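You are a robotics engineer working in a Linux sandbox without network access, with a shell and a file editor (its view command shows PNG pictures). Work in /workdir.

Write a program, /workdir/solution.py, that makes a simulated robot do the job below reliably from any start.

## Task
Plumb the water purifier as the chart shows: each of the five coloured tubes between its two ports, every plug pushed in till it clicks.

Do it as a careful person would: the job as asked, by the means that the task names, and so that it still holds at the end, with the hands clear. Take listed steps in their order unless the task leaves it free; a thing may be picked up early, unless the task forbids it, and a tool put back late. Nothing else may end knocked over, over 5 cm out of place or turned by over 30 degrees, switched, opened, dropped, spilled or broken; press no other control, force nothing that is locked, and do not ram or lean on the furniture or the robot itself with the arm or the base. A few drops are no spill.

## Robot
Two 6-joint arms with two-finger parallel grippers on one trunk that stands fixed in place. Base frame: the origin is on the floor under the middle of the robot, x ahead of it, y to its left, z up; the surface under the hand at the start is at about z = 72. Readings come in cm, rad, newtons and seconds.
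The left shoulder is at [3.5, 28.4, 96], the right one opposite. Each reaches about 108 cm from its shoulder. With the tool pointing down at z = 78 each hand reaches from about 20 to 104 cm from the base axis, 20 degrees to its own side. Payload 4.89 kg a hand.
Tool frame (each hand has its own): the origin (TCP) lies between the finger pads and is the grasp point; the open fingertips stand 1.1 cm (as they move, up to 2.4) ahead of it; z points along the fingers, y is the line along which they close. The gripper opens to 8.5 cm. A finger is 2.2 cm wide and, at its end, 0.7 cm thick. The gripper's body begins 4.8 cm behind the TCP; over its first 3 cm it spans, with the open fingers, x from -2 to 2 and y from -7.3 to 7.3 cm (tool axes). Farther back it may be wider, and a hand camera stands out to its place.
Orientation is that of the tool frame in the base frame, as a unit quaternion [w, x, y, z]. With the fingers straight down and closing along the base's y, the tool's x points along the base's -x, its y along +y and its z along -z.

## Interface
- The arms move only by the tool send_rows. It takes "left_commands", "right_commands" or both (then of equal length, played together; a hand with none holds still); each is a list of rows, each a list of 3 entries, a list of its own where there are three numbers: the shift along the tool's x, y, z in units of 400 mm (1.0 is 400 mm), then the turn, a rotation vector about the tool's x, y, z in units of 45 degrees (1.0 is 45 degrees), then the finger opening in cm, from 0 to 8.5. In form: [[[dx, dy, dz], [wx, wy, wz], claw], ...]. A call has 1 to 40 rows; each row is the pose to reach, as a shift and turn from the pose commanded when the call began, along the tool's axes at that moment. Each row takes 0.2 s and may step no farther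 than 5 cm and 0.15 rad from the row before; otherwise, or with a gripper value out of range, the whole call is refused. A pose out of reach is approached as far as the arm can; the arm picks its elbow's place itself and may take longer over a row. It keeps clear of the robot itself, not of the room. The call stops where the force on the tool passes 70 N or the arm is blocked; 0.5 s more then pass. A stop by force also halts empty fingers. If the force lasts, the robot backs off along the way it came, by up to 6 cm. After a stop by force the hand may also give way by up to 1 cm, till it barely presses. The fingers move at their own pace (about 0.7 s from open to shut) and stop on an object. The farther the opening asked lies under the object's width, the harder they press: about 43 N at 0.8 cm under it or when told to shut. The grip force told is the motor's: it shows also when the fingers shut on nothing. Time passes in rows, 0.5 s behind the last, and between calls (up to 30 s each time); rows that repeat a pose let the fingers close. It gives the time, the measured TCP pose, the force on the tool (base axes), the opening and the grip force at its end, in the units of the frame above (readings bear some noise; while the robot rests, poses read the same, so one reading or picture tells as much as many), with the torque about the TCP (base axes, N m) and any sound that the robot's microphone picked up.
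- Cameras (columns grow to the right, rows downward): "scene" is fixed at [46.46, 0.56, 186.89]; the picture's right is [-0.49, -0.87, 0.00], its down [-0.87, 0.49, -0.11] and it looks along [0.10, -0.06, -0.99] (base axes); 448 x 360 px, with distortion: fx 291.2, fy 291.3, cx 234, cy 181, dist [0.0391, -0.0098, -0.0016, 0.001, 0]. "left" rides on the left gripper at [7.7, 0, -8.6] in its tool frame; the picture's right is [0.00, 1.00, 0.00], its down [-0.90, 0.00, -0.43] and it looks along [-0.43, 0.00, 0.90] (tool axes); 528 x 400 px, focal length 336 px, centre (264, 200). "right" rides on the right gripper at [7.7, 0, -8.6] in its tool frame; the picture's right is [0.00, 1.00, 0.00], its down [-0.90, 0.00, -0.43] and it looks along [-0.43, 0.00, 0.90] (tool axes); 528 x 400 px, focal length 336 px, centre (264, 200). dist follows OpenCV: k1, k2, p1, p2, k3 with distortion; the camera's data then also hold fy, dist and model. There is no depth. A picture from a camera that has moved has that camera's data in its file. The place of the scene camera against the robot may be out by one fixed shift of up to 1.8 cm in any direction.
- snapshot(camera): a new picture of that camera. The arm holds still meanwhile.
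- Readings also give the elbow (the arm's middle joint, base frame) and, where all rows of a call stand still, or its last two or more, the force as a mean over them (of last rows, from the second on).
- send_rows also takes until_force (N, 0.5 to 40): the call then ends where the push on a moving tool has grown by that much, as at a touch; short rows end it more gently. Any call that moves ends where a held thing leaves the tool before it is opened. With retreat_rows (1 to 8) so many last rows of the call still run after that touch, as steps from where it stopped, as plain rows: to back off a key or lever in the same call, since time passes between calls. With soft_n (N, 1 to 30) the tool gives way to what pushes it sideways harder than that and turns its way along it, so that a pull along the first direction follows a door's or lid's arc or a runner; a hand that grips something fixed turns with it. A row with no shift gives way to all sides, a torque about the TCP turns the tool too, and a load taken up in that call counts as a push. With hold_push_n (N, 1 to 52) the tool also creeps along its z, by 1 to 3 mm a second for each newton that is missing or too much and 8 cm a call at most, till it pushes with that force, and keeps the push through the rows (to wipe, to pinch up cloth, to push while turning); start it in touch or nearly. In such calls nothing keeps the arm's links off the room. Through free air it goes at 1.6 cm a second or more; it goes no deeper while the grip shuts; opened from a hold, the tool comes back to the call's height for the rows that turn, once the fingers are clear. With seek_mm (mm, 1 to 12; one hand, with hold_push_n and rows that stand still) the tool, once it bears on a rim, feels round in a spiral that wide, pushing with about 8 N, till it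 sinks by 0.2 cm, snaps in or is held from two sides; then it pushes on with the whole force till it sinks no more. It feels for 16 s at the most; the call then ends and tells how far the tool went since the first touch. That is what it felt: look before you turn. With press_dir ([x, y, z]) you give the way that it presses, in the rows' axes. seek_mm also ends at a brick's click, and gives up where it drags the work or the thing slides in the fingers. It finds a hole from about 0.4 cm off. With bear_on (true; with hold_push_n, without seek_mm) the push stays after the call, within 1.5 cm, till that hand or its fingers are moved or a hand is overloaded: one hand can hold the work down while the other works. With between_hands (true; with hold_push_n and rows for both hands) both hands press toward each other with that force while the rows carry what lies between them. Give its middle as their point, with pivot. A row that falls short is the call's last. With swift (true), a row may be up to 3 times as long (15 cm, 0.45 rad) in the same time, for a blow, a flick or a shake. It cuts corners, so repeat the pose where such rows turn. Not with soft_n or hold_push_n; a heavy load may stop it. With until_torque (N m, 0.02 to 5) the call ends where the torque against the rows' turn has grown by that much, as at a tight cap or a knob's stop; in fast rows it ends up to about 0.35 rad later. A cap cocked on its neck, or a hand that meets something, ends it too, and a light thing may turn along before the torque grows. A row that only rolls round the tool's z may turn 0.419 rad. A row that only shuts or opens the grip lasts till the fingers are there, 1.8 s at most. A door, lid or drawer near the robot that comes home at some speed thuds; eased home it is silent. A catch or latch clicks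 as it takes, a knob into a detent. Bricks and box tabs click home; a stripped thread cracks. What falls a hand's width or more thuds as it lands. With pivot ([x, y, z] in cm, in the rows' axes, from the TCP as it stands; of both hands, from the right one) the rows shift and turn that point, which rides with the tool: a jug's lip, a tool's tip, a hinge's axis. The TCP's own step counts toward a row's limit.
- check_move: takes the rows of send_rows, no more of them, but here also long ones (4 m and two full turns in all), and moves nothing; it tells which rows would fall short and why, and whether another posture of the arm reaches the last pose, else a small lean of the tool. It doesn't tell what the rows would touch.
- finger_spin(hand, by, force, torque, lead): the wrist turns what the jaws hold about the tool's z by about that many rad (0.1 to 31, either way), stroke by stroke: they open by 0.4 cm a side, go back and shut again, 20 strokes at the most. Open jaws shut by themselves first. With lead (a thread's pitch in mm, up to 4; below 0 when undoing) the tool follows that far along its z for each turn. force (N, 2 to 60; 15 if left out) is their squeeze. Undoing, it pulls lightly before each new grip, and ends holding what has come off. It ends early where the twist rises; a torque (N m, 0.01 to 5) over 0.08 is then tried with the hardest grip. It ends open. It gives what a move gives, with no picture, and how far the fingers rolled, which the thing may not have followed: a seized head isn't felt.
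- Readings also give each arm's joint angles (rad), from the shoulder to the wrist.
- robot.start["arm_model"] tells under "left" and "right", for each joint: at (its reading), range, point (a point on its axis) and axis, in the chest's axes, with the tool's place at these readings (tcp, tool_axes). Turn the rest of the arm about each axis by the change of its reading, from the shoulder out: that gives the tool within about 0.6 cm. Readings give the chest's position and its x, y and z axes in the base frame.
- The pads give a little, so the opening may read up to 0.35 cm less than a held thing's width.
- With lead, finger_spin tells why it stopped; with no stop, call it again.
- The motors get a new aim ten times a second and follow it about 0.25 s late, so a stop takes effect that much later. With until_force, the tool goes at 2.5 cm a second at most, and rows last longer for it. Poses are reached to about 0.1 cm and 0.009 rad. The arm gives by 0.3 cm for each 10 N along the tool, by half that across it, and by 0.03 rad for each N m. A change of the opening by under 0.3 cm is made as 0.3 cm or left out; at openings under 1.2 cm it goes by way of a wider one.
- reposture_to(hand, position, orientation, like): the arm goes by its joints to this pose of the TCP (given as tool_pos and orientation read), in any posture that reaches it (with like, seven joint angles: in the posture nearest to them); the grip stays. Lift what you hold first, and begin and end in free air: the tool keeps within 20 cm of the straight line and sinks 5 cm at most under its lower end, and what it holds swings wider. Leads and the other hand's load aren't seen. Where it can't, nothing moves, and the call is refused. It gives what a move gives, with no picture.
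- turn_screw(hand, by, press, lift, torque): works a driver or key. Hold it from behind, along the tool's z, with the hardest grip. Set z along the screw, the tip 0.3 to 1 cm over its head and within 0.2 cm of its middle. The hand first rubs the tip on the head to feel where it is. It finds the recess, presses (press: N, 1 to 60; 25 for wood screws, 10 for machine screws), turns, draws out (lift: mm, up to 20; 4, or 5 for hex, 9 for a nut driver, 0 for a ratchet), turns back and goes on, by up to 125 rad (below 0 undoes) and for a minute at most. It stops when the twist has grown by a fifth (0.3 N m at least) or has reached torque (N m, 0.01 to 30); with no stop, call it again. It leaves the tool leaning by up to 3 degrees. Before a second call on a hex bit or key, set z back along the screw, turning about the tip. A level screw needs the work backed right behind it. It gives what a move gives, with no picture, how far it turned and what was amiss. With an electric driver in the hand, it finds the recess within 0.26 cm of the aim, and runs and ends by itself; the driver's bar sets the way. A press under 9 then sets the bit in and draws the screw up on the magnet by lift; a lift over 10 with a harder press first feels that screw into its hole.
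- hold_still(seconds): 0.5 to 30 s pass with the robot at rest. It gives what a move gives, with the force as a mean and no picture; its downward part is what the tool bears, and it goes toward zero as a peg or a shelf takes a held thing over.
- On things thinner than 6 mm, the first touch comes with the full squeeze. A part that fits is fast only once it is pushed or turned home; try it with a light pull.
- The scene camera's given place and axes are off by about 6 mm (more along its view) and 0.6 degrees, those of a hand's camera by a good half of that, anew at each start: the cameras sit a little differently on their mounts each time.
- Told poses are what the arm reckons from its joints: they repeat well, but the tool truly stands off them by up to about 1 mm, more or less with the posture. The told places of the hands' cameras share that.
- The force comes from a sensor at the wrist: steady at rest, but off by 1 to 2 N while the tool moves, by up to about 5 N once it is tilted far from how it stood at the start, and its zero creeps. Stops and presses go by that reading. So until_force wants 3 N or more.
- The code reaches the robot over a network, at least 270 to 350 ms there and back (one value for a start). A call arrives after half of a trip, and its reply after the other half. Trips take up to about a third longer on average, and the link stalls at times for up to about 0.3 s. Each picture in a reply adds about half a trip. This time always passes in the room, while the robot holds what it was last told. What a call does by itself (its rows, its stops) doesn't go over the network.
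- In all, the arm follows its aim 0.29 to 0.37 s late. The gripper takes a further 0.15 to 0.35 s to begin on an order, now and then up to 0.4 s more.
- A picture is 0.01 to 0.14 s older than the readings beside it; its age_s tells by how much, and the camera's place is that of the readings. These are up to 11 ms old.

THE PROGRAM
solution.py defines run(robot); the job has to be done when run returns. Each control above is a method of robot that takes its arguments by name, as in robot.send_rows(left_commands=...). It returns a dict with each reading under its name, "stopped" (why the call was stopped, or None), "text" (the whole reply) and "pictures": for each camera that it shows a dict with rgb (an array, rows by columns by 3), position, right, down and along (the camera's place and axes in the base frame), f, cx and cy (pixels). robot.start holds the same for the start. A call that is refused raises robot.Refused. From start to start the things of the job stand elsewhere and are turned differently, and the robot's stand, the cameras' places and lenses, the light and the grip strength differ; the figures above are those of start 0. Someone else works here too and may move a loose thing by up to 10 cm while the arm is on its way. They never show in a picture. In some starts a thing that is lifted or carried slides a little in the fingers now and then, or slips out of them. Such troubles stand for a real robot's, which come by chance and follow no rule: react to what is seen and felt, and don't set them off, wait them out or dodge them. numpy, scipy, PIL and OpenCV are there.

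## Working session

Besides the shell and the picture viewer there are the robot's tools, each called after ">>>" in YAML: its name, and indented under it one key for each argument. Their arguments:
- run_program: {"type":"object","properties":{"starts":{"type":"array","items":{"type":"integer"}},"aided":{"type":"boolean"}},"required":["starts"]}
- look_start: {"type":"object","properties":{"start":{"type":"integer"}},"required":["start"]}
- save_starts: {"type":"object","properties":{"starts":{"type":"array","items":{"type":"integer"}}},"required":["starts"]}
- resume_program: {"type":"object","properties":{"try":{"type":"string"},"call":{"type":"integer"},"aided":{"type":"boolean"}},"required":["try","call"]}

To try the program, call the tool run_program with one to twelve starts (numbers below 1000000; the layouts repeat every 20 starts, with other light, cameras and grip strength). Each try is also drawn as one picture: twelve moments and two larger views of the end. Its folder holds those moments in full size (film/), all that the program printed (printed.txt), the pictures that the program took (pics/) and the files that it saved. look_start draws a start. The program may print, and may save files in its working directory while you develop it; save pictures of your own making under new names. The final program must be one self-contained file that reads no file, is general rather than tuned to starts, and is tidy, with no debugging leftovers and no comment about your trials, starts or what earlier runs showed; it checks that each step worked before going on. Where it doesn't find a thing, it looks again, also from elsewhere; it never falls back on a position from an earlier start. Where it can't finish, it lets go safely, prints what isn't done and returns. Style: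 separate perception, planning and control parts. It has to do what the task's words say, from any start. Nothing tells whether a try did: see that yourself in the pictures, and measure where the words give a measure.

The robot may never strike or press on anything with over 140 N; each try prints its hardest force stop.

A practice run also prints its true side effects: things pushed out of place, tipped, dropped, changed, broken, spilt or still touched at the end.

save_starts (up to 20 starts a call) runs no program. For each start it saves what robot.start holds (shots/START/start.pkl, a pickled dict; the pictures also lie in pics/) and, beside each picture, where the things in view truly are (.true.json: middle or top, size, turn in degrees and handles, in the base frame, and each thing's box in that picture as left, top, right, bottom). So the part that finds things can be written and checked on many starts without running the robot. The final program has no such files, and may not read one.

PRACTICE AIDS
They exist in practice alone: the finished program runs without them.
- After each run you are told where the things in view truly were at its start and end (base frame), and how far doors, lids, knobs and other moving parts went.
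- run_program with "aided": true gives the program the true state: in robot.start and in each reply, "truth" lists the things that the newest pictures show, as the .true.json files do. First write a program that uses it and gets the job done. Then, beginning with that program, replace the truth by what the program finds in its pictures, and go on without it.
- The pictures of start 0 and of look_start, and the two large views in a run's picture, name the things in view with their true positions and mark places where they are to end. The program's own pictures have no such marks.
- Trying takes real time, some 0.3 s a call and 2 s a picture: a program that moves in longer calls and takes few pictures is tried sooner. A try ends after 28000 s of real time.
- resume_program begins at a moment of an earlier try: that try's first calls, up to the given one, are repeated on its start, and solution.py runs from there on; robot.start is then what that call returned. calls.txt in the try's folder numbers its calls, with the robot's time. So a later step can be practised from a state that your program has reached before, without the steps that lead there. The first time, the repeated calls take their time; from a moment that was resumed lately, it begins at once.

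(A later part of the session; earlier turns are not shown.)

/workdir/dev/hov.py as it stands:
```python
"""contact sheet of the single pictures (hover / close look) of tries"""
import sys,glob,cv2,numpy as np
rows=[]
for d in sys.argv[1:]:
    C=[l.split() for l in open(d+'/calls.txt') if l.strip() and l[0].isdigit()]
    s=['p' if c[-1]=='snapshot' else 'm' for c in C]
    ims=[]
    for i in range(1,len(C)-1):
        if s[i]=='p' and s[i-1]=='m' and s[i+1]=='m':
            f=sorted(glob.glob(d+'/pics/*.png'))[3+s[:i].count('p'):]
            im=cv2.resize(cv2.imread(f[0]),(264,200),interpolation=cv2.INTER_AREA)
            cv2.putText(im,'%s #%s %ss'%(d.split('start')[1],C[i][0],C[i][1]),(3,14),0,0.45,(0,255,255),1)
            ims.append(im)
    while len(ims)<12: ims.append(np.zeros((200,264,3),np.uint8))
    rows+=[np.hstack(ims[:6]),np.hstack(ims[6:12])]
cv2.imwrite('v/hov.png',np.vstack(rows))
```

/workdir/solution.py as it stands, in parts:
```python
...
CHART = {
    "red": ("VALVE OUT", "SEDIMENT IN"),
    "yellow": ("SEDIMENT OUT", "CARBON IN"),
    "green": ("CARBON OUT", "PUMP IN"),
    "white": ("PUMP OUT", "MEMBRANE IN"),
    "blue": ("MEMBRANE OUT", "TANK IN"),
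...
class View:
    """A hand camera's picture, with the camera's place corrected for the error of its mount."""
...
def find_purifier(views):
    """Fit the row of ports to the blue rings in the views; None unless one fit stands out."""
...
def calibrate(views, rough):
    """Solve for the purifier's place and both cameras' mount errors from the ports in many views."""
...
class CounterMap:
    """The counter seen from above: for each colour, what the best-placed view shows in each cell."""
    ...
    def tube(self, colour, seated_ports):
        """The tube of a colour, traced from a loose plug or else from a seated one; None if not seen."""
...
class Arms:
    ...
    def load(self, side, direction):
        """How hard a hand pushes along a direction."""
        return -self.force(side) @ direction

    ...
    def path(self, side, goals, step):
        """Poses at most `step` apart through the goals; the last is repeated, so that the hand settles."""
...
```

```bash
cd /workdir && cat runs/024_start400018/pics/002_left.json | head -c 600; echo; cat > dev/t_final.py <<'E'
import sys,glob,json,re; sys.path.insert(0,'.')
from solution import *
from multiprocessing import Pool
def one(d):
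    C=[l.split() for l in open(d+'/calls.txt') if l.strip() and l[0].isdigit()]
    s=''.join('p' if c[-1]=='snapshot' else 'm' for c in C)
    F=sorted(glob.glob(d+'/pics/*.png'))[3:]
    def view(k,m=None):
        j=json.load(open(F[k][:-3]+'json')); side=F[k].split('_')[-1][:-4]
        j['rgb']=cv2.imread(F[k])[...,::-1]
        return View(side,j) if m is None else View(side,j,m[side])
    V=[view(k) for k in range(12)]; P,m=calibrate(V,find_purifier(V[:2]))
    starts=[x.start()+18 for x in re.finditer('mppmpp',s[18:])]
    steps=[s[a+6:b] for a,b in zip(starts,starts[1:])]
    prev=None; notes=[]
    for i,a in enumerate(starts):
        k=s[:a].count('p'); V=[view(k+j,m) for j in range(4)]; M=CounterMap(V,P)
        cur={c:M.tube(c,[]) for c in CHART}
        if prev:
            mv={c:float(np.linalg.norm(np.linalg.norm(cur[c].line[:,None]-prev[c].line,axis=2).min(axis=1).max())) for c in CHART if cur[c] and prev[c]}
            big={c:round(v) for c,v in mv.items() if v>5}
            if len(big)>1: notes.append((i,big))
        prev=cur
        if i>=len(steps) or 'p' in steps[i]: break
    return '%s %s | %s'%(d[10:],' '.join(('F' if 'p' in p else 'S')+str(len(p)) for p in steps),notes), sum('p' in p for p in steps)
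if __name__=='__main__':
    cv2.setNumThreads(1)
    with Pool(4) as p: R=p.map(one,sorted(glob.glob('runs/02[34]_*')))
    for r in R: print(r[1],r[0])
E
OMP_NUM_THREADS=1 timeout 560 python3 dev/t_final.py; python3 - <<'E'
import glob,cv2,numpy as np
ims=[]
for d in sorted(glob.glob('/workdir/runs/024_*')):
    im=cv2.imread(d+'/film.png')[400:600,995:1245]; im=cv2.resize(im,(375,300),interpolation=cv2.INTER_CUBIC); cv2.putText(im,d[-6:],(4,294),0,0.5,(0,255,255),1); ims.append(im)
cv2.imwrite('/workdir/v/ends.png',np.vstack([np.hstack(ims[:5]),np.hstack(ims[5:])]))
E
```

```text
{"position": [39.61, 22.06, 102.97], "right": [-0.0036, 1.0, 0.0026], "down": [0.6664, 0.0005, 0.7456], "along": [0.7456, 0.0045, -0.6663], "f": 336.2, "cx": 264.0, "cy": 200.0, "age_s": 0.036}
10 tart210001 S10 S9 S9 S9 S10 S10 S9 F15 F15 F15 F16 F15 F16 F16 F12 F17 F15 | []
11 tart220003 S10 S9 S10 S10 S9 F12 F17 F14 F17 F12 F17 F16 F18 F17 F12 F16 | []
10 tart230005 S9 S10 S9 S10 S10 S9 F17 F12 F17 F12 F17 F12 F15 F12 F15 F15 | []
10 tart240007 S10 S9 S10 S10 S10 F17 F16 F12 F16 F17 F16 F16 F12 F16 F15 | []
10 tart250009 S10 S9 S10 S9 S10 F16 F16 F16 F17 F16 F17 F16 F17 F17 F16 | [(1, {'red': 41, 'green': 7})]
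10 tart260011 S9 S10 S10 S10 S10 F16 F15 F16 F15 F12 F19 F12 F15 F17 F12 | []
10 tart270013 S10 S10 S9 S9 S10 S9 F15 F18 F16 F12 F16 F15 F16 F15 F12 F16 | []
10 tart280015 S10 S10 S10 S9 S10 S9 F18 F16 F18 F16 F12 F19 F17 F16 F16 F12 | []
11 tart290017 S10 S10 S10 S10 F12 F16 F21 F17 F12 F15 F17 F16 F14 F15 F17 | []
10 tart300019 S10 S10 S10 S9 S9 S10 F16 F12 F12 F16 F14 F14 F17 F16 F17 F12 | []
10 tart310000 S9 S9 S10 S10 S9 S10 S10 S9 F18 F12 F17 F15 F15 F16 F15 F17 F16 F16 | [(6, {'red': 6, 'blue': 56})]
10 tart320002 S9 S10 S10 S9 S10 S10 F16 F16 F16 F15 F17 F16 F15 F16 F17 F12 | []
10 tart330004 S9 S9 S10 S10 S10 S10 S10 F15 F16 F12 F17 F16 F15 F16 F12 F18 F15 | [(5, {'red': 34, 'blue': 13})]
10 tart340006 S10 S10 S9 S10 S10 F16 F15 F17 F16 F17 F16 F16 F12 F15 F15 | []
10 tart350008 S10 S9 S9 S9 S9 S10 S9 F12 F12 F15 F15 F16 F16 F12 S9 F16 S9 F16 F16 | [(2, {'red': 31, 'green': 20})]
10 tart360010 S9 S10 S9 S9 S10 F15 F12 F18 F15 F16 F16 F15 F12 F15 F14 | []
10 tart370012 S10 S10 S10 S9 F16 F12 F15 F15 F12 F16 F16 F16 F17 F12 | []
10 tart380014 S10 S10 S10 S10 S9 F17 F12 F16 F12 F17 F17 F12 F15 F17 F12 | [(4, {'yellow': 51, 'white': 12})]
10 tart390016 S10 S9 S10 S9 S10 F16 F12 F17 F12 F12 F17 F17 F15 F17 F12 | []
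10 tart400018 S10 S9 S9 S10 S10 S9 S10 S9 S10 S10 F12 F15 F16 F12 F15 F15 F12 F16 F15 F16 | [(6, {'yellow': 6, 'blue': 20}), (9, {'red': 61, 'blue': 6})]
```

View /workdir/v/ends.png

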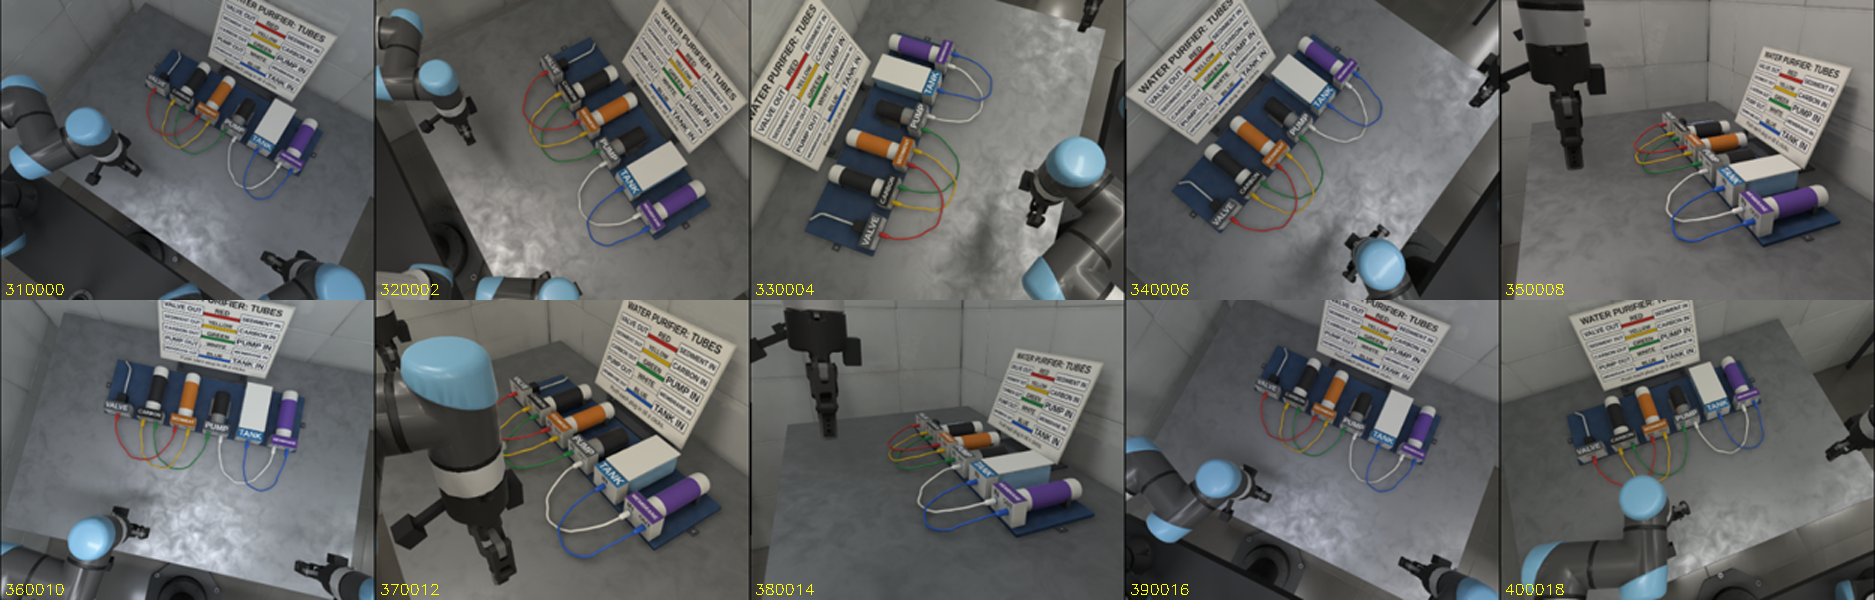

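```bash
cd /workdir && python3 dev/hov.py runs/023_start{220003,290017} && md5sum solution.py runs/024_start400018/solution.py
```

```text
030ec5da9a812bc9c832e59b45244ec6  solution.py
030ec5da9a812bc9c832e59b45244ec6  runs/024_start400018/solution.py
```

View /workdir/v/hov.png

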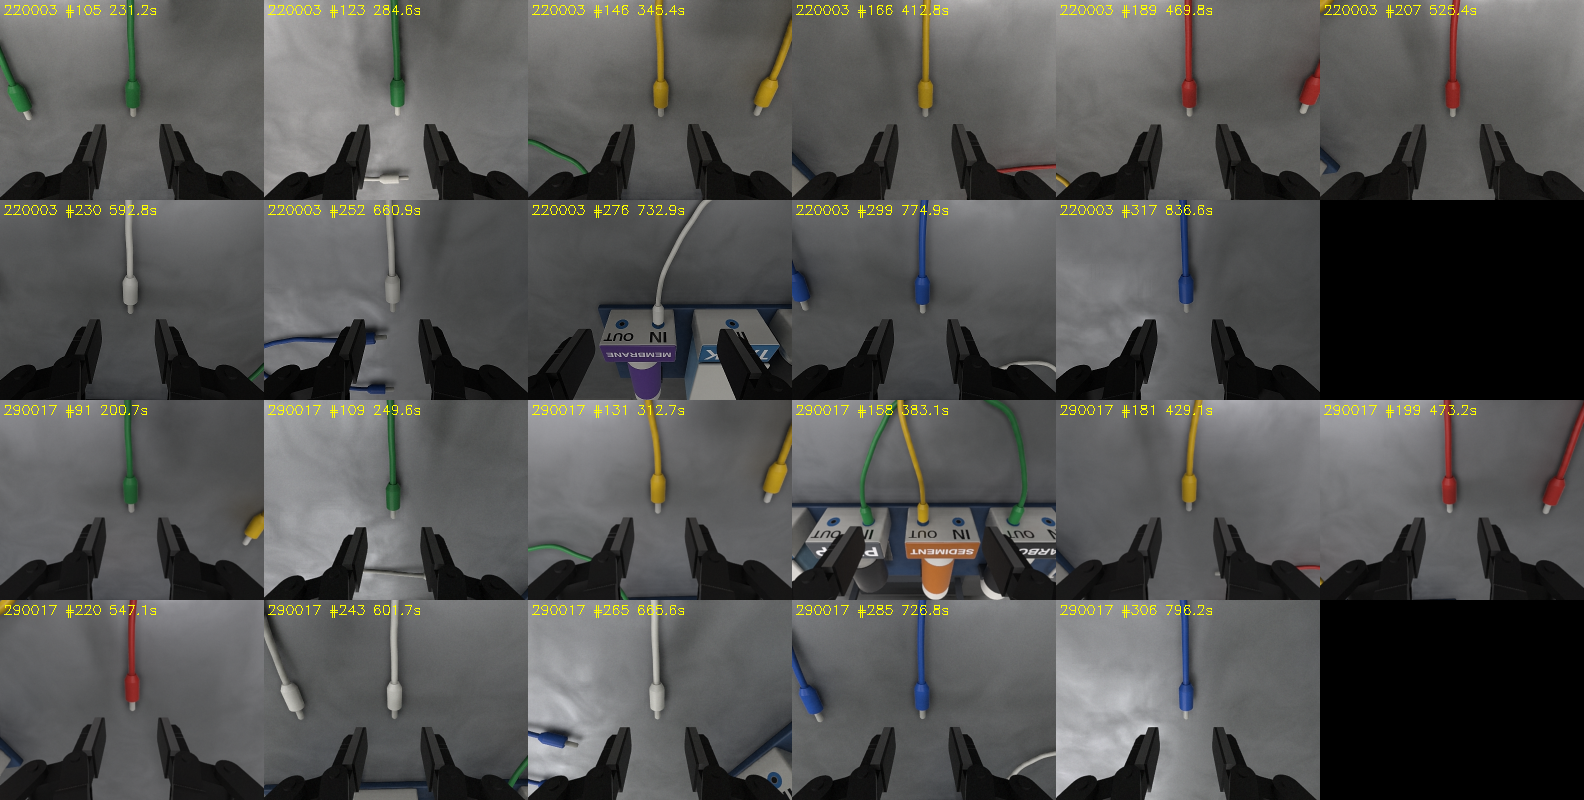

